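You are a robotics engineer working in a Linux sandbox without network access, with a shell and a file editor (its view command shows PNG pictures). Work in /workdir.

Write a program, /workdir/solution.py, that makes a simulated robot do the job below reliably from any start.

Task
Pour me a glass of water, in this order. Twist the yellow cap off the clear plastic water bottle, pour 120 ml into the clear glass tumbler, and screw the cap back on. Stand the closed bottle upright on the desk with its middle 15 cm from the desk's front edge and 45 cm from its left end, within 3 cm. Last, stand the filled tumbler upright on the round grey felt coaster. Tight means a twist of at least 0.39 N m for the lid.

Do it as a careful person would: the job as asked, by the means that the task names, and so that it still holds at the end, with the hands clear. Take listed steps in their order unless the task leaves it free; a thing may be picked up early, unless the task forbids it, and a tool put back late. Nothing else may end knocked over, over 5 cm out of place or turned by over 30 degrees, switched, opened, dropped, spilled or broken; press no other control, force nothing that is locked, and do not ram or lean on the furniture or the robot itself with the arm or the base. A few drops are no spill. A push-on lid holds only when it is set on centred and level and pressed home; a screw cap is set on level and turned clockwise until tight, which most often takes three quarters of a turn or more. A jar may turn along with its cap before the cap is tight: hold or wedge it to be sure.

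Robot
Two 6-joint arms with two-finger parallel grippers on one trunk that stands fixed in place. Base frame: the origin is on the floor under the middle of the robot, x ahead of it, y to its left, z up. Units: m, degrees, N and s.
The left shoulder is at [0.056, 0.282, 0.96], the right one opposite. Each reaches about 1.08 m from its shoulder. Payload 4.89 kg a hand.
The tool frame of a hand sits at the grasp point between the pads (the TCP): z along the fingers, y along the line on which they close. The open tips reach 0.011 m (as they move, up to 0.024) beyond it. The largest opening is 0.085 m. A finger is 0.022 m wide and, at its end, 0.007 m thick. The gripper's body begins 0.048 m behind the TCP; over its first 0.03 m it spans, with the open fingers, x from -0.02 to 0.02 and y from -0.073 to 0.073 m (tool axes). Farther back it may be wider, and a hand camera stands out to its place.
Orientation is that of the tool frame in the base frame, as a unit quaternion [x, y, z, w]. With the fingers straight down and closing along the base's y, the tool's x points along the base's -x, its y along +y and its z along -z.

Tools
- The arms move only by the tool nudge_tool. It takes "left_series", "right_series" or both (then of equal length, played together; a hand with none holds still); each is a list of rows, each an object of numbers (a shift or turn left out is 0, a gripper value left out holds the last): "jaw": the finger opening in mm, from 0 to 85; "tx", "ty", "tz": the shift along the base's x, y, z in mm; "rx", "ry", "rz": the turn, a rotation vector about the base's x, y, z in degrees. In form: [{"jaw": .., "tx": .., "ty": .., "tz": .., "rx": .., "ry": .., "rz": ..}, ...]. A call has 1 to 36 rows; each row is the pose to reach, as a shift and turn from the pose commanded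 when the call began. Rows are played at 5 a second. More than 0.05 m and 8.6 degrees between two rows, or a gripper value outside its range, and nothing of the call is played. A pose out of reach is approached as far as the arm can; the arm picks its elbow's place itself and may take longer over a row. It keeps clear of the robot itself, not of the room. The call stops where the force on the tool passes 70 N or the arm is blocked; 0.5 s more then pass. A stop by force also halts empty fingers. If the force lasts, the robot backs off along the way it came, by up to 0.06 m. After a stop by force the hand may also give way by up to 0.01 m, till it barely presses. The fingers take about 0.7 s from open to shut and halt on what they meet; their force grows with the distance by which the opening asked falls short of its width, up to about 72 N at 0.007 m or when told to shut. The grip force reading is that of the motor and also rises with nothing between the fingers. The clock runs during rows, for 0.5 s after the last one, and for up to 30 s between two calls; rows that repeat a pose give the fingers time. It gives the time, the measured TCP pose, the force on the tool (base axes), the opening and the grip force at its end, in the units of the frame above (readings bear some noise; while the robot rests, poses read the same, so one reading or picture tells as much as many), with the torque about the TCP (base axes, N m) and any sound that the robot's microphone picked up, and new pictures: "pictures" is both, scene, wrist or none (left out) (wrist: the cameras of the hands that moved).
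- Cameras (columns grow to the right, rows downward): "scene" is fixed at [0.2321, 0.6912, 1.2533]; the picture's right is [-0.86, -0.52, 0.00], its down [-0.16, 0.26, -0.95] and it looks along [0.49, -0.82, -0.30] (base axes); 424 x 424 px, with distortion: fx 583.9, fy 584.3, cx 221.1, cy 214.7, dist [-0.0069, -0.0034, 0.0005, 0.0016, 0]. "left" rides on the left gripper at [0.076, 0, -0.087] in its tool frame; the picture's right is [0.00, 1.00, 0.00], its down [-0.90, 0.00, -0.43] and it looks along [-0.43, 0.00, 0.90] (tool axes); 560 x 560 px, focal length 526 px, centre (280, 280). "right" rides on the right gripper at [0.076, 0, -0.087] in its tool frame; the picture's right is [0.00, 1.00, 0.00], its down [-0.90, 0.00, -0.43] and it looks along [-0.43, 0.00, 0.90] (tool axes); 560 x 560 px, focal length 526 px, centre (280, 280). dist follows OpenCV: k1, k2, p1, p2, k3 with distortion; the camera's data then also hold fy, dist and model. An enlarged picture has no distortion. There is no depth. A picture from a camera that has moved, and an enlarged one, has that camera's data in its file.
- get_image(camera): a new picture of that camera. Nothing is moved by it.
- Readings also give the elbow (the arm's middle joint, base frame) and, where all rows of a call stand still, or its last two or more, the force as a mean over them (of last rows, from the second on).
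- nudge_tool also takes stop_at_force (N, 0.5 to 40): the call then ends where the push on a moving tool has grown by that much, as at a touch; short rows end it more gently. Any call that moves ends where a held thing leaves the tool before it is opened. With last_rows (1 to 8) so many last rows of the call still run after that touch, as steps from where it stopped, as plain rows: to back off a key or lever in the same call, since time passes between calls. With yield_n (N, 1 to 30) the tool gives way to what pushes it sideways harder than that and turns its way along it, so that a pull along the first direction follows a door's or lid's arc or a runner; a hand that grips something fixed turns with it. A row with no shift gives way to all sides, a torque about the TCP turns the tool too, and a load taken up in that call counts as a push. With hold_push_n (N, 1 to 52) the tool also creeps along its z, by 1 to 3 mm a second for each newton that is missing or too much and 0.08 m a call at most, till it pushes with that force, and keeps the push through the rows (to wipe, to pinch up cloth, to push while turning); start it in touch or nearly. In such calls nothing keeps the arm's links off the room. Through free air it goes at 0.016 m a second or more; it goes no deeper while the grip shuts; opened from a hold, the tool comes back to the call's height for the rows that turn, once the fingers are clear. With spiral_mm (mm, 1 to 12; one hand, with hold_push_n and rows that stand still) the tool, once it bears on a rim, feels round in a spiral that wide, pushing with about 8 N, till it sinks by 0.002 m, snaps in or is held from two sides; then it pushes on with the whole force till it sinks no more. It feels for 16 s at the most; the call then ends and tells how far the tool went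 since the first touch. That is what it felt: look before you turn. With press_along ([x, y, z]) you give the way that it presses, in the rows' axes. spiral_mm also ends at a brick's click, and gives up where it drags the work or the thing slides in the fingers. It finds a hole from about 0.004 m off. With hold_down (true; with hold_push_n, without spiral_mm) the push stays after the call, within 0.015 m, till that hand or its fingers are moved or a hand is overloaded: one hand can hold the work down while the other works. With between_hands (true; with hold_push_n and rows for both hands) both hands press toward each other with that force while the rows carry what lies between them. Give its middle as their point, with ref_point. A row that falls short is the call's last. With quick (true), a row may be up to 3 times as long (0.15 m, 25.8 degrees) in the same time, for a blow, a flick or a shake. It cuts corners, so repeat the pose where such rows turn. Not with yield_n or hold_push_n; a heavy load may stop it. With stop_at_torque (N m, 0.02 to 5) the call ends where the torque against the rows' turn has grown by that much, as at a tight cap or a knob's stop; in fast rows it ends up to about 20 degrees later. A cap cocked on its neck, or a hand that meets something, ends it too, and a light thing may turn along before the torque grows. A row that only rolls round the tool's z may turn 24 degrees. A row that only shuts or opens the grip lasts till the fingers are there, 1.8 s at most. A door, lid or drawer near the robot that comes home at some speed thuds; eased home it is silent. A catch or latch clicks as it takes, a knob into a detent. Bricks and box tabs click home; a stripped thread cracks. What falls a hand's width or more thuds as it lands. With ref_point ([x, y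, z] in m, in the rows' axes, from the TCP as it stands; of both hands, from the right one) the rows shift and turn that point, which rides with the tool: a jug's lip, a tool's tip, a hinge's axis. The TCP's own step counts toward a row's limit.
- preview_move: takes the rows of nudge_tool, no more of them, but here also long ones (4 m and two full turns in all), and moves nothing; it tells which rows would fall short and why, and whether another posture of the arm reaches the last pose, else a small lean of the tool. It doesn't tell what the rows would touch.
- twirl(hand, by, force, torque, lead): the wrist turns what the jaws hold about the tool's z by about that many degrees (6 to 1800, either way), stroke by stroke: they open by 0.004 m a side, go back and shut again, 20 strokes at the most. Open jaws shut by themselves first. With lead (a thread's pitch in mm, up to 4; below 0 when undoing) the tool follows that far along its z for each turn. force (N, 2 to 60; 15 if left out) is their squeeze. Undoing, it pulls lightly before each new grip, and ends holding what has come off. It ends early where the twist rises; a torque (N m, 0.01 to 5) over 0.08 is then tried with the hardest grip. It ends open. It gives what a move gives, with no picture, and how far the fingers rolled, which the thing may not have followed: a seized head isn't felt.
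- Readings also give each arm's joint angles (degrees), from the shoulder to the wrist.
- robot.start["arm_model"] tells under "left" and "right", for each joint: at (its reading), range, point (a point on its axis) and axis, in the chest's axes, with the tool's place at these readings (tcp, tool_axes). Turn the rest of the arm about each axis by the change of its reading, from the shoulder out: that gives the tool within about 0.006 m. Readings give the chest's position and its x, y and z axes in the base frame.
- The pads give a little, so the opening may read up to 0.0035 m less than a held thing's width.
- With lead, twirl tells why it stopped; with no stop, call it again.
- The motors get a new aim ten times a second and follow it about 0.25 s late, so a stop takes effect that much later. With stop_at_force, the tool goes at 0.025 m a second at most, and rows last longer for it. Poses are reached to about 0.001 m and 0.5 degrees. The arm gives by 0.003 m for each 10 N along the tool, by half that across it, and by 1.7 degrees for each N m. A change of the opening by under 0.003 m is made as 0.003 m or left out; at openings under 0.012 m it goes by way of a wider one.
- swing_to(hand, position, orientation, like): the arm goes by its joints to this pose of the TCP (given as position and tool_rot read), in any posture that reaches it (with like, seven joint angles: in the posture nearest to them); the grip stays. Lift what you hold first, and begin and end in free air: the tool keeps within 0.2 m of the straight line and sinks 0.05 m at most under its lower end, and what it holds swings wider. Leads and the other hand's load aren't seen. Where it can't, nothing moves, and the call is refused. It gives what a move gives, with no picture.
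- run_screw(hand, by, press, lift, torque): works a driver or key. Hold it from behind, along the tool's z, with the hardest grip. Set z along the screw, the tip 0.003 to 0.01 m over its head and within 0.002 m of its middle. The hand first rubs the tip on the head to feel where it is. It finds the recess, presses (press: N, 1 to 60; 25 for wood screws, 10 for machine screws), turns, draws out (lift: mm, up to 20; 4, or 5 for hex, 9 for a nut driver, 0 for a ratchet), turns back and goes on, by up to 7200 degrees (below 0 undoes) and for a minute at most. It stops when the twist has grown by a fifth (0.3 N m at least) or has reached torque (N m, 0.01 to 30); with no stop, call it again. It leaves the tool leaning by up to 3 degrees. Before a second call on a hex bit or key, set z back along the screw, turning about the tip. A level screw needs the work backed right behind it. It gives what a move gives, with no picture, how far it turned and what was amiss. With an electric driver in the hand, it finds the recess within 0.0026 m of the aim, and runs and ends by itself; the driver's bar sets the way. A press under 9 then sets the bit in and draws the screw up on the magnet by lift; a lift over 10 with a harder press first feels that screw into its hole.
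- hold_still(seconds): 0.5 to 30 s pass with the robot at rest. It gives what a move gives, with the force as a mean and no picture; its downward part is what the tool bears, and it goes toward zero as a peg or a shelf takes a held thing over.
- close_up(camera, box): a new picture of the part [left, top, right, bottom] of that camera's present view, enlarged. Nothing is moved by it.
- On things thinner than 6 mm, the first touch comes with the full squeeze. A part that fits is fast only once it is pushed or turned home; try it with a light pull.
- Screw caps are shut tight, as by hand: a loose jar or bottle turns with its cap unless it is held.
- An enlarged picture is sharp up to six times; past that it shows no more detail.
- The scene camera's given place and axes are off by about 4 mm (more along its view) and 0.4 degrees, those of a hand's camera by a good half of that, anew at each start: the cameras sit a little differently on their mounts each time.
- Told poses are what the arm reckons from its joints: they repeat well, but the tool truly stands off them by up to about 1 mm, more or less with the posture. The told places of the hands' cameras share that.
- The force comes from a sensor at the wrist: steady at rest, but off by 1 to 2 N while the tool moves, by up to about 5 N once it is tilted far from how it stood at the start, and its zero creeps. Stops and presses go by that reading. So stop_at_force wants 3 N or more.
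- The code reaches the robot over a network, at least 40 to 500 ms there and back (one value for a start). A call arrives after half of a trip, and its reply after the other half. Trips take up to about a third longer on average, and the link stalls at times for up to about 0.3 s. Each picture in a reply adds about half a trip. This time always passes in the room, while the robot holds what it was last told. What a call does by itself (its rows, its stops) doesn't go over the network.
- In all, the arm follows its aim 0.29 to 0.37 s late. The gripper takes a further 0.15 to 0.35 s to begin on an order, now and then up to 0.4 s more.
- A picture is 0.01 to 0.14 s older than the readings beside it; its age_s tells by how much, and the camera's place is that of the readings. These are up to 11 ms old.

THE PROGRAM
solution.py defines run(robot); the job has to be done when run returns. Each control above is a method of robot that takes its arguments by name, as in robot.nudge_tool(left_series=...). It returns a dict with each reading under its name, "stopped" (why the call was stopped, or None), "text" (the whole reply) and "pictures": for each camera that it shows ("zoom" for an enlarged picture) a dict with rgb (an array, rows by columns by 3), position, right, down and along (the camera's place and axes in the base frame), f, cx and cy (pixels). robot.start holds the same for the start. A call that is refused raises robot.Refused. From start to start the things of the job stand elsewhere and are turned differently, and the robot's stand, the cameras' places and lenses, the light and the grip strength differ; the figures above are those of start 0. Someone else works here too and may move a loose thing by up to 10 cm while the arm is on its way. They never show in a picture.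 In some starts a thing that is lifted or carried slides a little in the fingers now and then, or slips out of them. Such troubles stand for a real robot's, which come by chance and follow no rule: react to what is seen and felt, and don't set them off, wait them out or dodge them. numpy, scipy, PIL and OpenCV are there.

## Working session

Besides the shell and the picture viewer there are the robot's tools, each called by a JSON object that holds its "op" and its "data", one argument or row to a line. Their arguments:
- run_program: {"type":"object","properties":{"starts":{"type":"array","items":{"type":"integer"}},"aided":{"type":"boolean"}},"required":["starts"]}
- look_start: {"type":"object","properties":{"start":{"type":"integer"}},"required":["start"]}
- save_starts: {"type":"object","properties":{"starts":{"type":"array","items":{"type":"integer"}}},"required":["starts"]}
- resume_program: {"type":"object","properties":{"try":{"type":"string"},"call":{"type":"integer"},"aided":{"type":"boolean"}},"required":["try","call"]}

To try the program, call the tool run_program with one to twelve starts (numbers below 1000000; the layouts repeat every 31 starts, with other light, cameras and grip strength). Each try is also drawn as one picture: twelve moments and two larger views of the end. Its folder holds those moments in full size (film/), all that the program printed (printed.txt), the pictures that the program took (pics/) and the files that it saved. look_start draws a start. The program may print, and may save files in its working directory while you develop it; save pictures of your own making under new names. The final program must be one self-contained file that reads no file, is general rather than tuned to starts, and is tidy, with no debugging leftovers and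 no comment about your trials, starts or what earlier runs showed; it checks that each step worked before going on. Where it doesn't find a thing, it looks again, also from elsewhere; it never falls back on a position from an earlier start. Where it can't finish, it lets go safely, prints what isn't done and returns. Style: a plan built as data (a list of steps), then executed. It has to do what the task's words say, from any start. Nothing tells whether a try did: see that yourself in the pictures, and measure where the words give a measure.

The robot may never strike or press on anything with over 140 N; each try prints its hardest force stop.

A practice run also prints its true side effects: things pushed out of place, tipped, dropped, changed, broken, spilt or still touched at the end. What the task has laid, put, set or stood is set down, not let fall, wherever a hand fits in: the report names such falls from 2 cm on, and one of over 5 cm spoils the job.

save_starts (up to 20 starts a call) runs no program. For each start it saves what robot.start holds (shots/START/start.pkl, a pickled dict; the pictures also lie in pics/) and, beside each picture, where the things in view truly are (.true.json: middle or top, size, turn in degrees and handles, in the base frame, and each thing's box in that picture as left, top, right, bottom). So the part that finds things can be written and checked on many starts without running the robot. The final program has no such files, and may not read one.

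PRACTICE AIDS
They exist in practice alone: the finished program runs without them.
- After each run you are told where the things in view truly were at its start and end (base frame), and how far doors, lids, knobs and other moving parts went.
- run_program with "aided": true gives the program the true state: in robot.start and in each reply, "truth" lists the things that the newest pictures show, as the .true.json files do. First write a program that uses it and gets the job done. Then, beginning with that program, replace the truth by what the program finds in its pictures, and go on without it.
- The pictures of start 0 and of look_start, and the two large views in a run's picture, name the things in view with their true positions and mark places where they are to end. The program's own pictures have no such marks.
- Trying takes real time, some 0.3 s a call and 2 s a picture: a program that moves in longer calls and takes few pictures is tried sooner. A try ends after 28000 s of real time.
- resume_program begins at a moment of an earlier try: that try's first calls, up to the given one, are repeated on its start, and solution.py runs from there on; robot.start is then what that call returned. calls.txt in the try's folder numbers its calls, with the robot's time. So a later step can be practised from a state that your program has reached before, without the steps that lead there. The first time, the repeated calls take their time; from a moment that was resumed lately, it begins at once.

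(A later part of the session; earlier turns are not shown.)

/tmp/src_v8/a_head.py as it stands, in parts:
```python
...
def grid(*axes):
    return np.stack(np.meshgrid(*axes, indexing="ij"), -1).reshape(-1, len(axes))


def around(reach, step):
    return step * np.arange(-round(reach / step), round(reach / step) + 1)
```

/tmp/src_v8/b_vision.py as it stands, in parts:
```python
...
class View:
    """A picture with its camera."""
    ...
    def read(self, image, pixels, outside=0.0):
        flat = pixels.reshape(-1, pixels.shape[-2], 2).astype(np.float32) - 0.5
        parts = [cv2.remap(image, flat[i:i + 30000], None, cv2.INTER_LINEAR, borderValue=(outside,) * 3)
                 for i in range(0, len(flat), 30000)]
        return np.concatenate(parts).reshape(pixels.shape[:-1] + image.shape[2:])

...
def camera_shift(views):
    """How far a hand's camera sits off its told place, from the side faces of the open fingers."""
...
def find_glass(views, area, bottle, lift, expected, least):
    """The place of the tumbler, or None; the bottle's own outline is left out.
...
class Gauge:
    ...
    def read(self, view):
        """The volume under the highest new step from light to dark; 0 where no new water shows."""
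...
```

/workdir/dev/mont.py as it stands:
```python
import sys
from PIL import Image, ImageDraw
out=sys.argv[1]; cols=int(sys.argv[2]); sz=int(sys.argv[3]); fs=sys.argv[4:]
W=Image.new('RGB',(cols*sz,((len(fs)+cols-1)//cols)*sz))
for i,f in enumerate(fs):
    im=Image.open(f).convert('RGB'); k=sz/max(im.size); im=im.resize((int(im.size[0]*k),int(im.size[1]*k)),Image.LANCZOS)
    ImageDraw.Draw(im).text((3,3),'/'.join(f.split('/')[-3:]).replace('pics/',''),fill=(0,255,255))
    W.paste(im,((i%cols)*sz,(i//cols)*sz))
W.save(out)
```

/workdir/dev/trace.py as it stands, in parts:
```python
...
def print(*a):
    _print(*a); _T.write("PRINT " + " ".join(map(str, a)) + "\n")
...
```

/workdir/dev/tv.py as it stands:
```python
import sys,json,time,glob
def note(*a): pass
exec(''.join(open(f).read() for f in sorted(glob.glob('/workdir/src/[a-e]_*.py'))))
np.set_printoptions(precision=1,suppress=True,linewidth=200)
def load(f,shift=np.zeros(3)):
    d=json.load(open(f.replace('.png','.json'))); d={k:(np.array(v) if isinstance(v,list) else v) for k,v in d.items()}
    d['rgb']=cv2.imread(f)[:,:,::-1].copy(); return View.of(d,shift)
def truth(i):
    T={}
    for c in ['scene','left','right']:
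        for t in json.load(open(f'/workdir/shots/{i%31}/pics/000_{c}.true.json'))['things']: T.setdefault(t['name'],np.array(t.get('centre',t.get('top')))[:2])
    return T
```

```bash
cd /workdir; cat src/b_vision.py
```

```text
# ---------------------------------------------------------------- seeing

class View:
    """A picture with its camera."""

    def __init__(self, rgb, position, axes, f, centre):
        self.rgb, self.position, self.axes, self.f = rgb, position, axes, f
        self.centre = np.array(centre, float)
        self.grey = rgb.astype(np.float32).mean(2)
        self.fields = {}

    @classmethod
    def of(cls, picture, shift):
        """The view of a hand's picture; shift corrects the camera's place, in tool axes."""
        axes = np.column_stack([picture[name] for name in ("right", "down", "along")])
        view = cls(picture["rgb"], picture["position"], axes, picture["f"], (picture["cx"], picture["cy"]))
        return view.shifted(shift)

    def in_tool(self, shift):
        """The same picture, seen in the frame of the tool that carries the camera."""
        return View(self.rgb, CAMERA_AT + shift, CAMERA_AXES, self.f, self.centre)

    def project(self, points):
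        local = (points - self.position) @ self.axes
        return self.centre + self.f * local[..., :2] / np.maximum(local[..., 2:], 1e-3)

    def ray(self, pixel):
        return self.axes @ np.r_[(np.asarray(pixel) - self.centre) / self.f, 1.0]

    def shifted(self, shift):
        """The same view with its camera's place corrected by a shift in tool axes."""
        return View(self.rgb, self.position + self.axes @ CAMERA_AXES.T @ shift, self.axes, self.f, self.centre)

    def box(self, point, reach):
        """The square of the picture that holds everything within reach of a point."""
        size = len(self.rgb)
        half = min(reach * self.f / np.linalg.norm(point - self.position), size / 2)
        middle = np.clip(self.project(point), half, size - half)
        return [int(value) for value in np.r_[middle - half, middle + half]]

    def read(self, image, pixels, outside=0.0):
        flat = pixels.reshape(-1, pixels.shape[-2], 2).astype(np.float32) - 0.5
        parts = [cv2.remap(image, flat[i:i + 30000], None, cv2.INTER_LINEAR, borderValue=(outside,) * 3)
                 for i in range(0, len(flat), 30000)]
        return np.concatenate(parts).reshape(pixels.shape[:-1] + image.shape[2:])

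    def brightness(self, blur=1.0):
        return np.log(cv2.GaussianBlur(self.grey, (0, 0), blur) + 15.0)

    def edge_field(self, spread, floor):
        """The doubled-angle direction of the gradient, faded where it is no more than grain."""
        if (spread, floor) not in self.fields:
            image = self.brightness()
            gx, gy = cv2.Sobel(image, cv2.CV_32F, 1, 0), cv2.Sobel(image, cv2.CV_32F, 0, 1)
            power = gx * gx + gy * gy
            power += floor ** 2 * np.median(power) + 1e-9
            field = np.dstack([(gx * gx - gy * gy) / power, 2 * gx * gy / power])
            self.fields[spread, floor] = cv2.GaussianBlur(field, (0, 0), spread)
        return self.fields[spread, floor]

    def edge_match(self, points, tangents, spread, floor=2.5):
        """How well the picture's edges run along the given curve points, from -1 to 1."""
        pixels = self.project(points)
        t = self.project(points + 1e-3 * tangents) - pixels
        tx, ty = t[..., 0], t[..., 1]
        field = self.read(self.edge_field(spread, floor), pixels)
        return -(field[..., 0] * (tx * tx - ty * ty) + field[..., 1] * 2 * tx * ty) / (tx * tx + ty * ty + 1e-12)


def camera_shift(views):
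    """How far a hand's camera sits off its told place, from the side faces of the open fingers."""
    along, across = np.linspace(-0.018, 0.008, 20), np.linspace(0.0452, 0.0497, 10)
    inner = np.array([[0.011, side * 0.0447, z] for side in (1, -1) for z in along])
    outer = np.array([[0.011, side * 0.0502, z] for side in (1, -1) for z in along])
    tip = np.array([[0.011, side * y, 0.0100] for side in (1, -1) for y in across])
    points = np.vstack([inner, outer, tip])
    tangents = np.array([UP] * 80 + [[0.0, 1.0, 0.0]] * 20)
    outward = np.sign(inner * [0, 1, 0]) * 0.0006
    views = [view.in_tool(np.zeros(3)) for view in views]
    best = np.zeros(3)
    for reach, step, spread in ((0.007, 0.0007, 1.4), (0.001, 0.0002, 0.7)):
        shifts = best + grid(*[around(reach, step)] * 3)[:, None]
        score = 0.0
        for view in views:
            image = view.brightness()
            rise = (view.read(image, view.project(inner + outward - shifts))
                    - view.read(image, view.project(inner - outward - shifts)))
            score += view.edge_match(points - shifts, tangents, spread, 8.0).mean(1) + 0.4 * np.tanh(rise / 0.3).mean(1)
        best = shifts[score.argmax(), 0]
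    return best


def desk_edge(views, origins, way):
    """How far from a row of points, along way, the dark desk top ends in a straight edge, or None.

    Each piece of the edge counts as in the view that shows it best, since the fingers hide some."""
    steps = np.arange(0.0, 0.45, 0.002)
    points = origins[:, None] + steps[:, None] * way
    rises = [cv2.filter2D(view.read(view.brightness(1.5), view.project(points), np.nan), -1,
                          np.r_[-np.ones(4), 0, np.ones(4)][None] / 4) for view in views]
    scores = np.tanh(np.nan_to_num(rises).max(0) / 0.5).mean(0)
    note("edge", scores)
    if scores.max() < 0.55:
        return None
    first = np.argmax(scores > 0.8 * scores.max())
    return float(steps[first + scores[first:first + 4].argmax()])


def find_desk(views):
    """The x of the desk's front edge and the y of its left end, or None."""
    x, y = 0.9, 0.25
    to_front = desk_edge(views, grid([x], np.arange(-0.5, 0.4, 0.01), [DESK_Z]), toward(180))
    if to_front is None:
        return None
    to_end = desk_edge(views, grid(x - to_front + np.arange(0.03, 0.22, 0.005), [y], [DESK_Z]), toward(90))
    return None if to_end is None else (x - to_front + EDGE_ROUNDING, y + to_end)


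def best_place(score, area, steps):
    """Coarse-to-fine search for the place (x, y) with the highest score(places, step)."""
    places = grid(np.arange(area[0], area[1], steps[0]), np.arange(area[2], area[3], steps[0]))
    for step, finer in zip(steps, steps[1:] + (None,)):
        values = np.concatenate([score(places[i:i + 4000], step) for i in range(0, len(places), 4000)])
        best = places[values.argmax()]
        if finer:
            places = best + grid(around(1.5 * step, finer), around(1.5 * step, finer))
    return best, float(values.max())


def find_coaster(views, area):
    """The middle of a light disc of the coaster's size on the dark desk, or None."""
    rim = circle(36)[0]
    images = [view.brightness(1.5) for view in views]

    def score(places, step):
        middles = np.c_[places, np.full(len(places), DESK_Z + COASTER_H)][:, None]
        gap = 0.002 + step / 2
        values = []
        for view, image in zip(views, images):
            inside, outside = (view.read(image, view.project(middles + r * rim), np.nan)
                               for r in (COASTER_R - gap, COASTER_R + gap))
            values.append(np.nan_to_num(np.tanh((inside - outside) / 0.7)).mean(1))
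        return np.max(values, 0) + 0.1 * np.mean(values, 0)

    place, value = best_place(score, area, (0.006, 0.002, 0.001))
    return place if value > 0.45 else None


def glass_match(view, feet, spread):
    """How well the outline of a tumbler standing at each of these foot points fits the picture."""
    ring, along = circle(48)
    way = (view.position - feet) * [1, 1, 0]
    distance = np.linalg.norm(way, axis=1, keepdims=True)
    way = way / distance
    across = np.cross(UP, way)
    feet = feet[:, None]
    rim = view.edge_match(feet + GLASS_RIM_H * UP + GLASS_RIM_R * ring, along, spread).mean(1)
    floor = view.edge_match(feet + GLASS_FLOOR * UP + GLASS_FLOOR_R * ring[::2], along[::2], spread).mean(1)
    c, s = circle(12, -70, 70)[0][:, :2].T[..., None]
    foot = view.edge_match(feet + GLASS_FOOT_R * (c * way[:, None] + s * across[:, None]),
                           c * across[:, None] - s * way[:, None], spread).mean(1)
    heights = np.linspace(0.008, 0.084, 12)[:, None]
    lean = np.minimum((GLASS_FOOT_R + GLASS_FLARE * (view.position[2] - DESK_Z)) / distance, 1.0)
    sides = 0.0
    for side in (1, -1):
        out = (lean * way + side * np.sqrt(1 - lean ** 2) * across)[:, None]
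        line = feet + (GLASS_FOOT_R - 0.0003 + GLASS_FLARE * heights) * out + heights * UP
        sides += view.edge_match(line, UP + GLASS_FLARE * out, spread).mean(1) / 2
    rings = 0.65 * rim + 0.2 * floor + 0.15 * foot
    return 0.35 * rings + 0.15 * sides + 0.5 * np.minimum(rings, sides + 0.1)


def find_glass(views, area, bottle, lift, expected, least):
    """The place of the tumbler, or None; the bottle's own outline is left out.

    In the last steps the height may give a little, for what is left of the cameras' errors."""
    def match(feet, step):
        values = []
        for view in views:
            pixels = step * view.f / np.linalg.norm(feet.mean(0) - view.position)
            values.append(glass_match(view, feet, max(0.8, round(0.8 * pixels) / 2)))
        return np.sort(values, 0)[-2:].mean(0) * (np.linalg.norm(feet[:, :2] - bottle, axis=1) > 0.065)

    def score(places, step):
        return match(np.c_[places, np.full(len(places), DESK_Z + lift)], step)

    foot = at(best_place(score, area, (0.004, 0.0015))[0], lift)
    for reach, rise, step in ((0.009, 0.003, 0.001), (0.0015, 0.001, 0.0005)):
        feet = foot + grid(around(reach, step), around(reach, step), around(rise, step))
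        values = match(feet, step)
        best = np.argmax(values - 30.0 * np.abs(feet[:, 2] - DESK_Z - lift))
        foot = feet[best]
    note("glass", foot, values[best])
    return foot[:2] if values[best] > (0.2 if apart(foot, expected) < 0.008 else least) else None


def glass_foot(view, place):
    """The foot point at which the tumbler's outline fits this one picture best."""
    foot = at(place)
    for reach, step, spread in ((0.005, 0.001, 2.5), (0.0015, 0.0003, 1.0)):
        feet = foot + grid(*[around(reach, step)] * 3)
        foot = feet[glass_match(view, feet, spread).argmax()]
    return foot


def yellow_patches(view):
    """The outlines (pixels) of the saturated yellow patches, largest first."""
    r, g, b = cv2.split(cv2.GaussianBlur(view.rgb.astype(np.float32), (0, 0), 0.8))
    yellow = np.minimum(r, 1.15 * g) - b
    mask = (yellow > 0.42 * (r + 12)) & (g > 0.55 * r) & (g < 1.12 * r) & (yellow > 22)
    count, labels, stats, _ = cv2.connectedComponentsWithStats(
        cv2.morphologyEx(mask.astype(np.uint8), cv2.MORPH_CLOSE, np.ones((7, 7), np.uint8)))
    patches = []
    for k in sorted(range(1, count), key=lambda k: -stats[k, 4])[:8]:
        if stats[k, 4] > 60:
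            own = (labels == k) & mask
            near = cv2.dilate(own.astype(np.uint8), np.ones((3, 3), np.uint8)) > 0
            strong = near & (yellow > 0.45 * cv2.dilate(yellow, np.ones((7, 7), np.uint8)))
            rows, columns = np.nonzero(strong if strong.any() else own)
            patches.append(cv2.convexHull(np.c_[columns, rows].astype(np.float32))[:, 0] + 0.5)
    return patches


def fit_outline(view, outline, shape, start, weights, sides):
    """Fit the convex outline of shape(parameters) to a patch; weights tie them to their start.

    Gives the parameters and the remaining misfit in metres."""
    ways = circle(32, *sides)[0][:, :2]
    extent = (outline @ ways.T).max(0) + 0.3

    def misfit(p):
        return (view.project(shape(p)) @ ways.T).max(0) - extent

    fit = least_squares(lambda p: np.r_[misfit(p), weights * (p - start)], start,
                        loss="soft_l1", x_scale=0.001, max_nfev=40).x
    scale = np.linalg.norm(shape(fit).mean(0) - view.position) / view.f
    return fit, float(np.abs(misfit(fit)).mean() * scale)


def band(low, top, rounded=0.0):
    """Points on the edges of an upright band as wide as the cap."""
    ring = circle(48)[0]
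    return np.vstack([CAP_R * ring + low * UP, CAP_R * ring + (top - rounded) * UP,
                      (CAP_R - 0.3 * rounded) * ring + (top - 0.3 * rounded) * UP, (CAP_R - rounded) * ring + top * UP])


def find_band(view, points, area, spread):
    """The place under the yellow patch that has the shape of these points, or None.

    The outline counts up to spread degrees to either side of its lower edge."""
    found = []
    middle = points.mean(0)
    for outline in yellow_patches(view):
        low, high = outline.min(0), outline.max(0)
        if low.min() < 2 or high.max() > len(view.rgb) - 2:
            continue
        ray = view.ray((low + high) / 2)
        start = view.position + ray * 2 * CAP_R * view.f / max(high[0] - low[0], 1.0) - middle
        if abs(start[2] - DESK_Z) > 0.08:
            continue
        start = at(start)
        lower = bearing(view.project(start) - view.project(start + middle))
        foot, misfit = fit_outline(view, outline, lambda p: points + p, start, np.array([0, 0, 3000.0]),
                                   (lower - spread, lower + spread))
        inside = area[0] < foot[0] < area[1] and area[2] < foot[1] < area[3]
        if inside and misfit < 0.0011 and abs(foot[2] - DESK_Z) < 0.008:
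            found.append((misfit, foot[:2]))
    return min(found, key=lambda item: item[0])[1] if found else None


def find_bottle(views, area, closed):
    """The place of the bottle from its cap and ring, or from the bare side of the ring alone, or None."""
    points, spread = (band(RING_LOW, CAP_TOP, 0.0025), 180) if closed else (band(RING_LOW, RING_TOP), 105)
    places = [find_band(view, points, area, spread) for view in views]
    places = [place for place in places if place is not None]
    return np.median(places, 0) if places else None


def fit_patch(view, shape, weights, reach, sides):
    """The shifts, at most reach, with which shape(shifts) covers these sides of a yellow patch, or None."""
    start = np.zeros(len(weights))
    size = np.ptp(view.project(shape(start)), axis=0).max()
    fits = [fit_outline(view, outline, shape, start, np.array(weights), sides) for outline in yellow_patches(view)
            if np.ptp(outline, axis=0).max() > 0.7 * size]
    note("patch", fits)
    fits = [(misfit, shifts) for shifts, misfit in fits if misfit < 0.0015 and np.abs(shifts).max() < reach]
    return min(fits, key=lambda fit: fit[0])[1] if fits else None


def cap_slide(view):
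    """How far the held cap has slid into the hand, in a view in the tool's frame; None if it is gone."""
    points = (CAP_GRIP_H + 0.0015) * UP - band(CAP_LOW, CAP_TOP, 0.0025)
    shifts = fit_patch(view, lambda p: points - p[0] * UP, [30.0], 0.03, (55.0, 125.0))
    return None if shifts is None else shifts[0]


def neck_slide(view, middle, axes):
    """How far the ring of a tilted bottle is off, in the holding tool's axes, or None.

    middle is where the gripped point is thought to be. A slide along the bottle shows only from the side."""
    points = band(RING_LOW, RING_TOP)[:, ::-1] - [BOTTLE_GRIP.height, 0, 0]
    ring = middle + axes @ points.mean(0)
    bare = bearing(view.project(ring) - view.project(ring + 0.01 * axes[:, 0]))
    weights = [250.0 if axes[2, 0] > 0.5 else 1e5, 30.0]
    shifts = fit_patch(view, lambda p: middle + (points + [p[0], 0, p[1]]) @ axes.T, weights, 0.05,
                       (bare - 70, bare + 70))
    return None if shifts is None else np.array([shifts[0], 0.0, shifts[1]])


class Gauge:
    """Reads the tumbler's content off its far wall, where the water begins as a lighter haze."""

    LEVELS = np.arange(0.003, 0.049, 0.0002)
    REFRACTION, MENISCUS = 0.0015, 0.0017

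    def __init__(self, view, foot):
        way = bearing(foot - view.position)
        radii = GLASS_FLOOR_R - self.REFRACTION + GLASS_FLARE * self.LEVELS
        self.foot = foot
        self.wall = (foot + radii[:, None, None] * circle(60, way - 55, way + 55)[0]
                     + (GLASS_FLOOR + self.LEVELS)[:, None, None] * UP)
        self.fit = glass_match(view, foot[None], 1.5)[0]
        self.blank = self.unroll(view)

    @staticmethod
    def volume(level):
        top = GLASS_FLOOR_R + GLASS_FLARE * level
        return 1e6 * np.pi * level * (GLASS_FLOOR_R ** 2 + GLASS_FLOOR_R * top + top ** 2) / 3

    def unroll(self, view):
        return view.read(view.brightness(0.8), view.project(self.wall))

    def in_place(self, view):
        return glass_match(view, self.foot[None], 1.5)[0] > 0.4 * self.fit

    def read(self, view):
        """The volume under the highest new step from light to dark; 0 where no new water shows."""
        step = np.r_[np.ones(8), 0, 0, 0, -np.ones(8)].astype(np.float32)[:, None] / 8
        drop = np.median(cv2.filter2D(self.unroll(view) - self.blank, -1, step), 1)
        steps = np.flatnonzero(drop > 0.055)
        note("level", drop.max())
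        if not len(steps):
            return 0.0
        near = slice(max(steps[-1] - 12, 0), steps[-1] + 4)
        weights = np.maximum(drop[near] - 0.6 * drop[near].max(), 0)
        return float(self.volume(np.average(self.LEVELS[near], weights=weights) - self.MENISCUS))
```

View /workdir/runs/030_start511/pics/028_right.png

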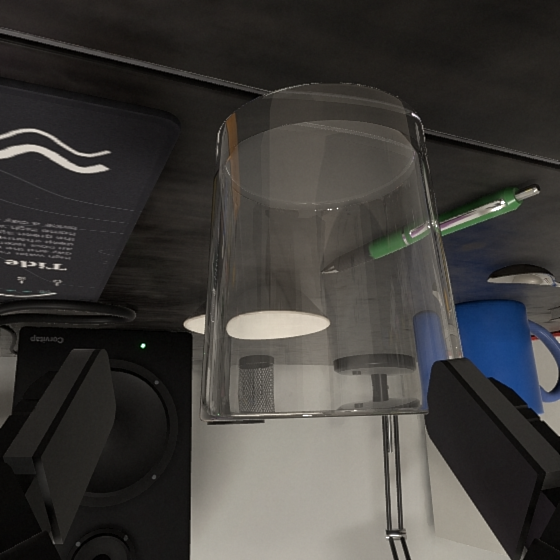

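```bash
cd /workdir; cat runs/028_start511/printed.txt; sed -n 1,50p runs/028_start511/calls.txt | cut -c1-200; ls runs/028_start511/pics | head -40; cat dev/t37.py; cat dev/mock.py | head -150
```

```text
Could not twist the cap off: the right arm did not get to its aim: it fell short.
Could not see where the things are: the right arm did not get to its aim: it fell short.
The tumbler holds 115 ml.
Done.
1 1.2 s nudge_tool
2 5.3 s swing_to
3 6.6 s nudge_tool
4 8.9 s swing_to
5 11.1 s nudge_tool
6 11.3 s get_image
7 13.9 s nudge_tool
8 14.1 s get_image
9 15.7 s nudge_tool
10 18.3 s nudge_tool
11 18.5 s get_image
12 21.1 s nudge_tool
13 21.3 s get_image
14 23.5 s nudge_tool
15 30.7 s nudge_tool
16 30.9 s get_image
17 33.3 s nudge_tool
18 33.5 s get_image
19 35.4 s nudge_tool
20 36.6 s nudge_tool
21 39.5 s nudge_tool
22 40.7 s nudge_tool
23 42.0 s nudge_tool
24 45.4 s nudge_tool
25 47.6 s nudge_tool
26 47.9 s get_image
27 50.4 s nudge_tool
28 50.6 s get_image
29 52.2 s nudge_tool
30 54.9 s nudge_tool
31 55.1 s get_image
32 57.6 s nudge_tool
33 57.9 s get_image
34 60.0 s nudge_tool
35 65.0 s nudge_tool
36 65.2 s get_image
37 67.5 s nudge_tool
38 67.7 s get_image
39 69.5 s nudge_tool
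40 69.8 s get_image
41 71.2 s nudge_tool
42 75.3 s nudge_tool
43 77.2 s nudge_tool
44 78.6 s nudge_tool
45 82.0 s nudge_tool
46 84.6 s nudge_tool
47 86.2 s nudge_tool
48 89.7 s nudge_tool
49 92.1 s nudge_tool
50 94.0 s nudge_tool
000_left.json
000_left.png
000_right.json
000_right.png
000_scene.json
000_scene.png
008_left.json
008_left.png
010_left.json
010_left.png
014_right.json
014_right.png
016_right.json
016_right.png
021_right.json
021_right.png
023_right.json
023_right.png
034_left.json
034_left.png
036_left.json
036_left.png
040_right.json
040_right.png
042_right.json
042_right.png
046_right.json
046_right.png
049_right.json
049_right.png
051_right.json
051_right.png
066_left.json
066_left.png
069_left.json
069_left.png
071_left.json
071_left.png
087_right.json
087_right.png
from tv import *
np.set_printoptions(precision=3)
for f in sorted(glob.glob(f'/workdir/runs/{sys.argv[1]}/pics/*.json'))[3:int(sys.argv[2])]:
    d=json.load(open(f)); A=np.column_stack([d[k] for k in ('right','down','along')])@CAMERA_AXES.T; p=np.array(d['position'])-A@CAMERA_AT
    print(f[-14:],p,(Rotation.from_matrix(A).as_euler("ZYZ", degrees=True)-[0,90,180]).round())
import sys,os,json,numpy as np
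os.makedirs('/tmp/mock',exist_ok=True)
import p1
from scipy.spatial.transform import Rotation as Rot
def go(i,le=None,fault=None):
    os.chdir('/tmp/mock'); G={}; exec(open('/workdir/solution.py').read(),G)
    T=p1.truth(i); f,l=p1.desk_of(i); l=l or le or 0.5
    W={'bottle':np.array(T['water bottle']),'tumbler':np.array(T['tumbler']),'coaster':np.array(T['grey felt coaster'])}
    class Refused(Exception): pass
    class R:
        def __init__(s):
            s.Refused=Refused; s.t=0; s.p={'left':np.array([.49,.27,1.19]),'right':np.array([.51,-.22,1.19])}; s.R={h:np.diag([-1.,1,-1]) for h in s.p}
            s.w={h:0.085 for h in s.p}; s.held={h:None for h in s.p}; s.turn=255; s.vol=0; s.flow=0; s.M=0; s.F={h:0 for h in s.p}; s.start=s.reply()
        def reply(s,stop=None,**k):
            r={'time':round(s.t,1),'stopped':stop,'text':'','pictures':{}}
            for h in s.p: r.update({h+'_position':s.p[h].round(4).tolist(),h+'_tool_rot':Rot.from_matrix(s.R[h]).as_quat().round(3).tolist(),h+'_width':s.w[h],h+'_contact_force':[0,0,s.F[h]],h+'_mean force':[0,0,s.F[h]],h+'_moment':[0,0,s.M],h+'_joint angles':[0]*7})
            r.update(k); return r
        def tick(s,dt):
            s.t+=dt
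            if s.held['left']=='bottle':
                tilt=np.degrees(np.arccos(np.clip(s.R['left'][2,0],-1,1))); s.vol+=max(0,(tilt-73)*15-s.vol)/8*dt
        def nudge_tool(s,left_series=None,right_series=None,**k):
            h='left' if left_series else 'right'; rows=left_series or right_series; assert 1<=len(rows)<=36
            json.dumps([rows,k]); p0,R0=s.p[h].copy(),s.R[h].copy(); stop=None; s.tick(0.2)
            for row in rows:
                p=p0+np.array([row.get(a,0) for a in('tx','ty','tz')])/1000; Rn=Rot.from_rotvec([row.get(a,0) for a in('rx','ry','rz')],degrees=True).as_matrix()@R0
                d=Rot.from_matrix(s.R[h].T@Rn).as_rotvec(degrees=True)
                assert np.linalg.norm(p-s.p[h])<=0.05 and (np.linalg.norm(d)<=8.6 or (np.linalg.norm(d[:2])<0.5 and abs(d[2])<=24)),(p-s.p[h],d)
                s.F[h]=-5 if s.held[h] in W and p[2]>(0.8405 if s.held[h]=='bottle' else 0.8165 if h=='right' else 0.8125) else 0
                if s.held[h]=='cap' and np.linalg.norm(p[:2]-W['bottle'])<0.01:
                    if p[2]<0.978: s.turn+=d[2]; s.turn=max(s.turn,0); s.M=max(0,s.turn-235)*0.03
                    if 'stop_at_torque' in k and s.M>k['stop_at_torque']: stop='torque'
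                    if s.turn>0 and p[2]>0.979: stop='as much as was asked'; break
                    if 'stop_at_force' in k and p[2]<0.975 and p[2]<s.p[h][2]: p[2]=0.975; stop='as much as was asked'
                s.p[h],s.R[h]=p,Rn; s.tick(0.2)
                if s.held[h] in W and s.R[h][2,0]*(1 if h=='left' else -1)>0.7: W[s.held[h]]=p[:2].copy()
                if 'jaw' in row:
                    s.held[h]=None; s.w[h]=row['jaw']/1000
                    for n,w,q,lo,hi in (('cap',0.0312,W['bottle'],0.95,1.0),('bottle',0.0632,W['bottle'],0.8,0.9),('tumbler',0.0772,W['tumbler'],0.8,0.85)):
                        if s.w[h]<w and np.linalg.norm(p[:2]-q)<0.015 and lo<p[2]<hi: s.held[h]=n; s.w[h]=w; break
                if fault: stop=fault(s,h,W) or stop
                if stop: break
            s.tick(0.5); return s.reply(stop)
        def swing_to(s,hand,position,orientation,like):
            json.dumps([position,orientation,like]); s.p[hand]=np.array(position); s.R[hand]=Rot.from_quat(orientation).as_matrix(); s.tick(3); return s.reply()
        def hold_still(s,seconds): s.tick(seconds+0.5); return s.reply()
        def pic(s,h):
            A=s.R[h]@G['CAMERA_AXES']; s.tick(0.3)
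            return dict(rgb=np.zeros((560,560,3),np.uint8),position=s.p[h]+s.R[h]@G['CAMERA_AT'],right=A[:,0],down=A[:,1],along=A[:,2],f=526,cx=280,cy=280,age_s=0.05)
        def get_image(s,camera): return dict(text='',stopped=None,pictures={camera:s.pic(camera)})
        def close_up(s,camera,box): json.dumps(box); return dict(text='',stopped=None,pictures={'zoom':s.pic(camera)})
    r=R()
    def seen(n,h):
        def f(views,area,*a):
            ok=[v for v in views if np.abs(v.project(G['at'](W[n],h))-280).max()<270]
            return W[n]+np.random.randn(2)*0.001 if ok and area[0]<W[n][0]<area[1] and area[2]<W[n][1]<area[3] else None
        return f
    G.update(camera_shift=lambda v:np.zeros(3),find_desk=lambda v:(f,l),find_bottle=seen('bottle',0.21),find_glass=seen('tumbler',0.05),find_coaster=seen('coaster',0),neck_slide=lambda *a:np.zeros(3),cap_slide=lambda v:0.0,glass_foot=lambda v,p:G['at'](p))
    G['Gauge'].read=lambda s,v: r.vol+7*(r.R['left'][2,0]<0.35) if r.vol>5 else 0.0; G['Gauge'].in_place=lambda s,v:True
    G['run'](r); print(i,'t',round(r.t),'vol',round(r.vol),'turn',r.turn,np.round(W['bottle']-(f+.15,l-.45),3),np.round(W['tumbler']-W['coaster'],3),r.held)
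if __name__=='__main__':
    for i in map(int,sys.argv[1:]): go(i)
```

```bash
cd /workdir/dev; cat tv.py | head -40; cat > t40.py <<'EOF'
from tv import *
np.set_printoptions(precision=4)
import json
def view(f):
    d=json.load(open(f)); rgb=np.array(Image.open(f[:-5]+'.png').convert('RGB'))
    return View(rgb,np.array(d['position']),np.column_stack([d[k] for k in ('right','down','along')]),d['f'],(d['cx'],d['cy']))
from PIL import Image
for n in ('014','016','021','023','040','042','046','049','051'):
    v=view(f'/workdir/runs/028_start511/pics/{n}_right.json')
    print(n, find_glass([v],(0.87,1.11,-0.15,0.09),(2,2),0.0,(0.99,-0.029),0.2))
EOF
python3 t40.py; python3 mont.py /tmp/m.png 3 420 ../runs/028_start511/pics/0{21,23,46}_right.png
```

```text
import sys,json,time,glob
def note(*a): pass
exec(''.join(open(f).read() for f in sorted(glob.glob('/workdir/src/[a-e]_*.py'))))
np.set_printoptions(precision=1,suppress=True,linewidth=200)
def load(f,shift=np.zeros(3)):
    d=json.load(open(f.replace('.png','.json'))); d={k:(np.array(v) if isinstance(v,list) else v) for k,v in d.items()}
    d['rgb']=cv2.imread(f)[:,:,::-1].copy(); return View.of(d,shift)
def truth(i):
    T={}
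    for c in ['scene','left','right']:
        for t in json.load(open(f'/workdir/shots/{i%31}/pics/000_{c}.true.json'))['things']: T.setdefault(t['name'],np.array(t.get('centre',t.get('top')))[:2])
    return T
014 [ 0.987 -0.031]
016 None
021 [ 0.992  -0.0295]
023 [ 0.9945 -0.028 ]
040 [ 0.9455 -0.025 ]
042 None
046 [ 0.9495 -0.024 ]
049 [ 0.9515 -0.022 ]
051 [ 0.9535 -0.0205]
```

View /tmp/m.png

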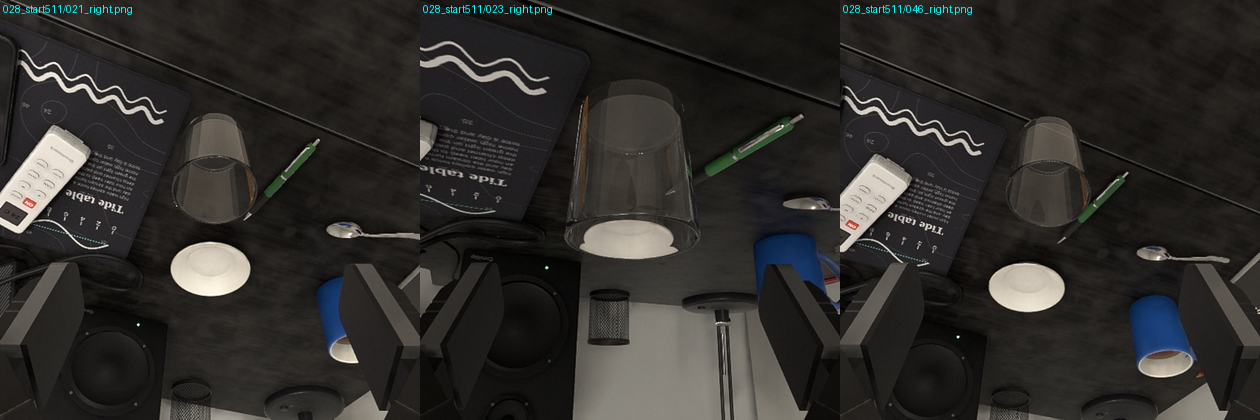

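```bash
cd /workdir; grep -l "elsewhere" runs/*/printed.txt | wc -l; ls -d runs/*/ | wc -l; grep -H "elsewhere" runs/*/printed.txt | sed 's#runs/##; s#/printed.txt##' ; for d in $(grep -l "elsewhere" runs/*/printed.txt | xargs -n1 dirname); do if [ -f $d/trace.txt ]; then echo "== $d"; grep -n -B7 -m1 "elsewhere" $d/trace.txt | cut -c1-170; fi; done 2>/dev/null | head -150
```

```text
16
166
010_start13:The tumbler stands elsewhere; planning anew.
011_start3:The tumbler stands elsewhere; planning anew.
014_start12:The tumbler stands elsewhere; planning anew.
014_start17:The tumbler stands elsewhere; planning anew.
015_start10:The tumbler stands elsewhere; planning anew.
015_start11:The tumbler stands elsewhere; planning anew.
015_start25:The tumbler stands elsewhere; planning anew.
015_start27:The tumbler stands elsewhere; planning anew.
017_start100:The tumbler stands elsewhere; planning anew.
017_start100:The tumbler stands elsewhere; planning anew.
017_start100:The tumbler stands elsewhere; planning anew.
017_start100:The tumbler stands elsewhere; planning anew.
017_start100:The tumbler stands elsewhere; planning anew.
017_start100:The tumbler stands elsewhere; planning anew.
017_start100:The tumbler stands elsewhere; planning anew.
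017_start100:The tumbler stands elsewhere; planning anew.
017_start100:The tumbler stands elsewhere; planning anew.
017_start110:The tumbler stands elsewhere; planning anew.
018_start114:The tumbler stands elsewhere; planning anew.
018_start115:The tumbler stands elsewhere; planning anew.
019_start209:The tumbler stands elsewhere; planning anew.
020_start201:The bottle stands elsewhere; planning anew.
020_start212:The bottle stands elsewhere; planning anew.
020_start212:The coaster stands elsewhere; planning anew.
020_start213:The bottle stands elsewhere; planning anew.
020_start213:The bottle stands elsewhere; planning anew.
020_start213:The bottle stands elsewhere; planning anew.
020_start213:The bottle stands elsewhere; planning anew.
020_start213:The bottle stands elsewhere; planning anew.
020_start213:The bottle stands elsewhere; planning anew.
020_start213:The bottle stands elsewhere; planning anew.
020_start213:The bottle stands elsewhere; planning anew.
020_start213:The bottle stands elsewhere; planning anew.
020_start213:The bottle stands elsewhere; planning anew.
020_start213:The bottle stands elsewhere; planning anew.
020_start213:The bottle stands elsewhere; planning anew.
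020_start213:The bottle stands elsewhere; planning anew.
== runs/010_start13
29-   # glass (0.7275 -0.0505) 0.4534
30-   # found tumbler (0.7275 -0.0505)
31-17 t=30.1 [55] nudge  r n=6  p=[0.6404, -0.0996, 0.8996] j6=-11.8 w=0.0853 F=[-3.1, -0.4, 0.2] M=[0.09, -0.31, -0.15]
32-18 t=None [58] get_i {'camera': 'right'}
33-      T tumbler [0.729, -0.112, 0.796] tilt 0 yaw -62.0 z [0.75, 0.842]
34-   # glass (0.7290 -0.1125) 0.5662
35-   # found tumbler (0.7290 -0.1125)
36:PRINT The tumbler stands elsewhere; planning anew.
== runs/011_start3
33-   # glass (0.9165 -0.1345) 0.5740
34-   # found tumbler (0.9165 -0.1345)
35-19 t=29.8 [46] nudge  r n=4  p=[0.8456, -0.1583, 0.8202] j6=-8.1 w=0.0851 F=[1.2, -2.5, 1.3] M=[0.16, 0.29, 0.3]
36-20 t=None [47] get_i {'camera': 'right'}
37-      T tumbler [0.966, -0.053, 0.796] tilt 0 yaw -108.0 z [0.75, 0.842]
38-   # glass (0.9630 -0.0545) 0.3712
39-   # found tumbler (0.9630 -0.0545)
40:PRINT The tumbler stands elsewhere; planning anew.
== runs/014_start12
37-      T tumbler [0.937, -0.16, 0.796] tilt 0 yaw 49.0 z [0.75, 0.842]
38-   # glass (0.9350 -0.1605) 0.3390
39-   # found tumbler (0.9350 -0.1605)
40-21 t=32.1 [71] hold_ {'seconds': 1.0} L[7.33, 0.86, 3.11] R[-1.01, 0.5, 1.38]
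41-22 t=None [73] get_i {'camera': 'right'}
42-   # glass (0.9345 -0.1605) 0.3249
43-   # found tumbler (0.9345 -0.1605)
44:PRINT The tumbler stands elsewhere; planning anew.
== runs/014_start17
508-239 t=341.5 [1290] nudge  r n=9  p=[0.68, -0.0998, 1.1989] j6=16.3 w=0.0848 F=[-0.2, -0.3, 0.1] M=[0.04, 0.03, 0.02]
509-240 t=None [1292] get_i {'camera': 'right'}
510-241 t=344.0 [1298] nudge  r n=8  p=[0.68, -0.36, 1.2013] j6=-6.9 w=0.0848 F=[0.0, -0.1, 0.2] M=[0.02, 0.05, 0.02]
511-242 t=None [1299] get_i {'camera': 'right'}
512-243 t=346.0 [1303] nudge  r n=6  p=[0.4998, -0.3301, 1.1499] j6=-5.5 w=0.0848 F=[-0.3, -0.1, 0.3] M=[-0.01, -0.03, 0.01]
513-   # glass (0.7170 -0.1880) 0.2727
514-   # found tumbler (0.7170 -0.1880)
515:PRINT The tumbler stands elsewhere; planning anew.
== runs/015_start10
37-      T tumbler [0.928, -0.045, 0.796] tilt 0 yaw 31.0 z [0.75, 0.842]
38-   # glass (0.9265 -0.0455) 0.2779
39-   # found tumbler (0.9265 -0.0455)
40-21 t=32.0 [54] hold_ {'seconds': 1.0} L[0.99, -1.14, -3.62] R[-1.28, -0.28, 0.17]
41-22 t=None [57] get_i {'camera': 'right'}
42-   # glass (0.9265 -0.0455) 0.2794
43-   # found tumbler (0.9265 -0.0455)
44:PRINT The tumbler stands elsewhere; planning anew.
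== runs/015_start11
37-      T tumbler [0.874, 0.004, 0.796] tilt 0 yaw 154.0 z [0.75, 0.842]
38-   # glass (0.8720 0.0035) 0.2870
39-   # found tumbler (0.8720 0.0035)
40-21 t=37.8 [63] hold_ {'seconds': 1.0} L[-0.2, 0.4, -0.44] R[-0.33, -0.47, -2.0]
41-22 t=None [65] get_i {'camera': 'right'}
42-   # glass (0.8720 0.0035) 0.2775
43-   # found tumbler (0.8720 0.0035)
44:PRINT The tumbler stands elsewhere; planning anew.
== runs/015_start25
42-      T tumbler [0.828, 0.003, 0.796] tilt 0 yaw -20.0 z [0.75, 0.842]
43-   # glass (0.8255 0.0025) 0.4229
44-   # found tumbler (0.8255 0.0025)
45-23 t=35.5 [71] hold_ {'seconds': 1.0} L[1.12, 1.42, -0.53] R[-0.75, 2.88, 3.19]
46-24 t=None [73] get_i {'camera': 'right'}
47-   # glass (0.8250 0.0025) 0.4335
48-   # found tumbler (0.8250 0.0025)
49:PRINT The tumbler stands elsewhere; planning anew.
== runs/015_start27
47-28 t=58.4 [89] nudge  r n=9  p=[0.6805, -0.1005, 1.2009] j6=16.3 w=0.0852 F=[-0.1, -0.9, -0.7] M=[0.13, -0.02, -0.01]
48-29 t=None [91] get_i {'camera': 'right'}
49-30 t=61.6 [94] nudge  r n=8  p=[0.68, -0.3604, 1.2001] j6=-6.9 w=0.0852 F=[0.2, 0.0, 0.6] M=[-0.01, 0.03, 0.0]
50-31 t=None [95] get_i {'camera': 'right'}
51-32 t=64.5 [99] nudge  r n=6  p=[0.4994, -0.3301, 1.149] j6=-5.7 w=0.0852 F=[0.6, -0.3, 0.2] M=[0.06, 0.08, -0.01]
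52-   # glass (0.9825 -0.0860) 0.3267
53-   # found tumbler (0.9825 -0.0860)
54:PRINT The tumbler stands elsewhere; planning anew.
== runs/017_start100
46-28 t=55.4 [81] nudge  r n=9  p=[0.6801, -0.0994, 1.2005] j6=16.4 w=0.0853 F=[-0.6, 0.1, -0.2] M=[-0.02, -0.09, -0.01]
47-29 t=None [82] get_i {'camera': 'right'}
48-30 t=58.3 [85] nudge  r n=8  p=[0.6798, -0.3605, 1.2] j6=-7.0 w=0.0853 F=[0.5, 0.8, 0.1] M=[-0.1, 0.08, 0.0]
49-31 t=None [87] get_i {'camera': 'right'}
50-32 t=60.9 [88] nudge  r n=6  p=[0.5003, -0.3302, 1.1496] j6=-5.6 w=0.0853 F=[0.4, -0.3, 0.1] M=[0.04, 0.04, -0.02]
51-   # glass (0.9425 -0.1085) 0.3715
52-   # found tumbler (0.9425 -0.1085)
53:PRINT The tumbler stands elsewhere; planning anew.
== runs/017_start110
61-   # glass (0.8480 0.1575) 0.3633
62-   # found tumbler (0.8480 0.1575)
63-36 t=63.0 [99] hold_ {'seconds': 1.0} L[-2.44, 0.14, 0.84] R[0.02, -0.87, -0.46]
64-37 t=None [101] get_i {'camera': 'right'}
65-      T tumbler [0.851, 0.158, 0.796] tilt 0 yaw 87.0 z [0.75, 0.842]
66-   # glass (0.8480 0.1550) 0.3075
67-   # found tumbler (0.8480 0.1550)
68:PRINT The tumbler stands elsewhere; planning anew.
== runs/018_start114
38-   # glass (0.9210 -0.1965 0.7505) 0.5631
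39-   # found tumbler (0.9210 -0.1965)
40-21 t=36.7 [63] hold_ {'seconds': 1.0} L[-1.45, -0.63, -1.58] R[1.64, -0.11, -1.47]
41-22 t=None [64] get_i {'camera': 'right'}
42-      T tumbler [0.924, -0.195, 0.796] tilt 0 yaw -111.0 z [0.75, 0.842]
43-   # glass (0.9215 -0.1945 0.7500) 0.5708
44-   # found tumbler (0.9215 -0.1945)
45:PRINT The tumbler stands elsewhere; planning anew.
== runs/018_start115
38-   # glass (0.8385 -0.0950 0.7515) 0.4563
39-   # found tumbler (0.8385 -0.0950)
40-21 t=32.6 [42] hold_ {'seconds': 1.0} L[1.01, 0.79, 0.62] R[-0.85, 0.77, 0.01]
41-22 t=None [44] get_i {'camera': 'right'}
42-      T tumbler [0.841, -0.095, 0.796] tilt 0 yaw -59.0 z [0.75, 0.842]
43-   # glass (0.8395 -0.0965 0.7505) 0.3884
44-   # found tumbler (0.8395 -0.0965)
45:PRINT The tumbler stands elsewhere; planning anew.
== runs/020_start201
67-39 t=72.2 [104] nudge  l n=5  p=[0.5736, 0.3799, 1.0604] j6=-7.9 w=0.0852 F=[-2.2, -1.0, -0.2] M=[0.1, -0.09, 0.22]
68-40 t=None [105] get_i {'camera': 'left'}
69-      T tumbler [0.795, -0.138, 0.796] tilt 0 yaw 0.0 z [0.75, 0.842]
70-   # found bottle (0.7938 0.3058)
71-41 t=73.9 [107] hold_ {'seconds': 1.0} L[-2.07, -1.03, -0.07] R[-0.09, 0.16, 0.41]
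72-42 t=None [109] get_i {'camera': 'left'}
73-   # found bottle (0.7937 0.3059)
74:PRINT The bottle stands elsewhere; planning anew.
== runs/020_start212
68-40 t=71.8 [102] nudge  l n=7  p=[0.7102, 0.321, 1.0598] j6=-5.0 w=0.0851 F=[0.0, 2.1, -0.2] M=[-0.07, -0.06, -0.22]
69-41 t=None [103] get_i {'camera': 'left'}
70-      T tumbler [0.83, -0.098, 0.796] tilt 0 yaw 84.0 z [0.75, 0.842]
71-   # found bottle (0.9284 0.2348)
72-42 t=73.5 [105] hold_ {'seconds': 1.0} L[0.03, 2.05, -0.32] R[-0.01, 0.22, 0.06]
73-43 t=None [106] get_i {'camera': 'left'}
74-   # found bottle (0.9285 0.2348)
75:PRINT The bottle stands elsewhere; planning anew.
== runs/020_start213
68-40 t=76.2 [111] nudge  l n=7  p=[0.697, 0.4019, 1.0594] j6=-5.2 w=0.0851 F=[-2.3, -3.0, 3.1] M=[0.13, 0.35, 0.48]
69-41 t=None [112] get_i {'camera': 'left'}
70-      T tumbler [0.891, -0.139, 0.796] tilt 0 yaw 95.0 z [0.75, 0.842]
71-   # found bottle (0.9184 0.3368)
72-42 t=77.9 [115] hold_ {'seconds': 1.0} L[-2.35, -3.09, 2.88] R[-0.2, 0.26, -0.36]
73-43 t=None [116] get_i {'camera': 'left'}
74-   # found bottle (0.9186 0.3367)
75:PRINT The bottle stands elsewhere; planning anew.
```

```bash
cd /workdir; for d in 010_start13 011_start3 014_start12 015_start10 015_start11 015_start25 015_start27 017_start100 017_start110 018_start114 018_start115; do echo "== $d"; awk '/elsewhere/{exit} {print}' runs/$d/trace.txt | grep -E "nudge  [rl]|found tumbler|T tumbler" | tail -14 | cut -c1-110 | awk '/nudge/{print $1,$2,$5,$7,$8,$9; next} /found/{print "    ",$0}' | tail -9; done
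```

```text
== 010_start13
9 t=15.0 l p=[0.5002, 0.3304, 1.15]
10 t=17.7 r p=[0.6796, -0.0995, 1.2005]
12 t=20.4 r p=[0.68, -0.3607, 1.2002]
14 t=23.0 r p=[0.4998, -0.3301, 1.1499]
        # found tumbler (0.7260 -0.0490)
15 t=27.7 r p=[0.6127, -0.1117, 1.0603]
        # found tumbler (0.7275 -0.0505)
17 t=30.1 r p=[0.6404, -0.0996, 0.8996]
        # found tumbler (0.7290 -0.1125)
== 011_start3
12 t=19.0 r p=[0.6803, -0.36, 1.2013]
14 t=21.2 r p=[0.5003, -0.3297, 1.1493]
        # found tumbler (0.9145 -0.1335)
15 t=26.0 r p=[0.7909, -0.1746, 1.0603]
        # found tumbler (0.9150 -0.1345)
17 t=28.1 r p=[0.8201, -0.1668, 0.9001]
        # found tumbler (0.9165 -0.1345)
19 t=29.8 r p=[0.8456, -0.1583, 0.8202]
        # found tumbler (0.9630 -0.0545)
== 014_start12
14 t=21.0 r p=[0.4995, -0.3297, 1.1495]
        # found tumbler (0.9295 -0.2235)
15 t=26.4 r p=[0.8032, -0.2522, 1.06]
        # found tumbler (0.9310 -0.2245)
17 t=28.5 r p=[0.8334, -0.2469, 0.9004]
        # found tumbler (0.9310 -0.2265)
19 t=30.3 r p=[0.8581, -0.2429, 0.8198]
        # found tumbler (0.9350 -0.1605)
        # found tumbler (0.9345 -0.1605)
== 015_start10
14 t=20.9 r p=[0.5003, -0.3301, 1.1498]
        # found tumbler (0.9425 -0.1260)
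15 t=26.4 r p=[0.8194, -0.1665, 1.0596]
        # found tumbler (0.9420 -0.1250)
17 t=28.5 r p=[0.8462, -0.1566, 0.9013]
        # found tumbler (0.9405 -0.1245)
19 t=30.3 r p=[0.8696, -0.1482, 0.8191]
        # found tumbler (0.9265 -0.0455)
        # found tumbler (0.9265 -0.0455)
== 015_start11
14 t=24.6 r p=[0.5, -0.3299, 1.15]
        # found tumbler (0.8735 -0.0710)
15 t=30.2 r p=[0.7543, -0.1223, 1.0596]
        # found tumbler (0.8715 -0.0700)
17 t=33.0 r p=[0.7786, -0.1099, 0.9006]
        # found tumbler (0.8725 -0.0715)
19 t=35.3 r p=[0.8043, -0.1001, 0.8198]
        # found tumbler (0.8720 0.0035)
        # found tumbler (0.8720 0.0035)
== 015_start25
        # found tumbler (0.8670 -0.0055)
15 t=28.2 r p=[0.7515, -0.0642, 1.0592]
        # found tumbler (0.8630 -0.0035)
17 t=30.3 r p=[0.774, -0.05, 0.9008]
        # found tumbler (0.8625 -0.0060)
19 t=32.0 r p=[0.7956, -0.0401, 0.8202]
        # found tumbler (0.8285 0.0050)
        # found tumbler (0.8255 0.0025)
        # found tumbler (0.8250 0.0025)
== 015_start27
21 t=42.7 l p=[0.5204, 0.1198, 1.15]
23 t=46.0 l p=[0.5193, 0.3796, 1.1503]
25 t=48.2 l p=[0.4999, 0.3301, 1.1498]
26 t=51.5 r p=[0.8353, -0.2151, 1.0605]
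27 t=54.7 r p=[0.4999, -0.3299, 1.1491]
28 t=58.4 r p=[0.6805, -0.1005, 1.2009]
30 t=61.6 r p=[0.68, -0.3604, 1.2001]
32 t=64.5 r p=[0.4994, -0.3301, 1.149]
        # found tumbler (0.9825 -0.0860)
== 017_start100
21 t=40.4 l p=[0.5194, 0.1198, 1.1493]
23 t=43.4 l p=[0.5203, 0.3804, 1.1505]
25 t=45.4 l p=[0.4999, 0.3303, 1.15]
26 t=49.5 r p=[0.8201, -0.1521, 1.0596]
27 t=52.6 r p=[0.4995, -0.3297, 1.1491]
28 t=55.4 r p=[0.6801, -0.0994, 1.2005]
30 t=58.3 r p=[0.6798, -0.3605, 1.2]
32 t=60.9 r p=[0.5003, -0.3302, 1.1496]
        # found tumbler (0.9425 -0.1085)
== 017_start110
28 t=51.2 l p=[0.5709, 0.2682, 1.0598]
29 t=52.9 l p=[0.5, 0.3299, 1.1503]
30 t=56.6 r p=[0.7844, 0.0913, 1.0599]
        # found tumbler (0.8855 0.1655)
32 t=59.0 r p=[0.8039, 0.108, 0.9005]
        # found tumbler (0.8880 0.1640)
34 t=60.9 r p=[0.826, 0.1209, 0.8209]
        # found tumbler (0.8480 0.1575)
        # found tumbler (0.8480 0.1550)
== 018_start114
14 t=23.2 r p=[0.5, -0.33, 1.1497]
        # found tumbler (0.9435 -0.1635)
15 t=29.6 r p=[0.8193, -0.1994, 1.06]
        # found tumbler (0.9420 -0.1645)
17 t=32.2 r p=[0.8451, -0.1923, 0.9007]
        # found tumbler (0.9425 -0.1635)
19 t=34.4 r p=[0.8703, -0.186, 0.8202]
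        # found tumbler (0.9210 -0.1965)
        # found tumbler (0.9215 -0.1945)
== 018_start115
14 t=20.6 r p=[0.5001, -0.3305, 1.1497]
        # found tumbler (0.8810 -0.0940)
15 t=26.8 r p=[0.7608, -0.1414, 1.0598]
        # found tumbler (0.8800 -0.0930)
17 t=29.0 r p=[0.7864, -0.1303, 0.9006]
        # found tumbler (0.8800 -0.0935)
19 t=30.8 r p=[0.81, -0.1206, 0.8206]
        # found tumbler (0.8385 -0.0950)
        # found tumbler (0.8395 -0.0965)
```

```bash
cd /workdir/dev; cat > t41.py <<'EOF'
from tv import *
import os
from multiprocessing import Pool
np.set_printoptions(precision=1)
src=open('/workdir/src/b_vision.py').read()
a=src.index('def camera_shift'); b=src.index('def desk_edge')
wide=src[a:b].replace('def camera_shift','def camera_shift2').replace("for reach, step, spread in ((0.007, 0.0007, 1.4), (0.001, 0.0002, 0.7)):","for reach, step, spread in ((0.007, 0.0007, 1.4), (0.001, 0.0002, 0.7)):").replace("grid(*[around(reach, step)] * 3)","grid(around(reach, step), around(reach, step), around(2 * reach, step))")
exec(wide)
def one(d):
    out=[]
    for h in ('left','right'):
        fs=[f for f in sorted(glob.glob(d+f'pics/*_{h}.png')) if not os.path.basename(f).startswith('000')][:2]
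        if len(fs)<2: continue
        vs=[load(f) for f in fs]
        out.append((d[-13:],h,1000*camera_shift(vs),1000*camera_shift2(vs)))
    return out
ds=sorted(sum([glob.glob(f'/workdir/runs/{r}_*/') for r in ('014','015','017','018','019','024','025','026','027','028')],[]))
with Pool(4) as p: R=sum(p.map(one,ds),[])
for r in R:
    if np.abs(r[2]-r[3]).max()>0.5 or abs(r[2][2])>6: print(*r)
print(len(R),np.std([r[3] for r in R],0),np.mean([r[3] for r in R],0))
EOF
nproc; time python3 t41.py
```

```text
2
/014_start24/ left [-1.4 -1.6  7. ] [-1.4 -1.6  7. ]
017_start110/ right [-1.9 -2.6  8. ] [-2.1 -2.6  8.4]
019_start203/ left [ 4.4 -0.2 -6.9] [ 4.4 -0.2 -6.9]
024_start300/ left [-1.1 -0.2  6.9] [-1.1 -0.2  6.9]
025_start409/ left [-1.4  1.7  7.6] [-1.4  1.7  7.7]
025_start409/ right [0.5 2.3 7.8] [0.5 2.3 7.9]
026_start417/ left [-2.8  2.1  7.6] [-2.8  2.1  7.5]
026_start420/ right [-0.7 -2.8  6.3] [-0.7 -2.8  6.3]
028_start502/ left [-0.3  2.6  6.4] [-0.3  2.6  6.4]
028_start510/ right [ 0.9 -1.6  5.4] [ 0.9 -1.6  4. ]
028_start511/ right [ 3.3 -0.3 -7. ] [ 3.3 -0.3 -7. ]
218 [1.6 1.4 2.6] [0.8 0.3 0.9]
real	1m53.502s
user	3m16.417s
sys	0m23.106s
```

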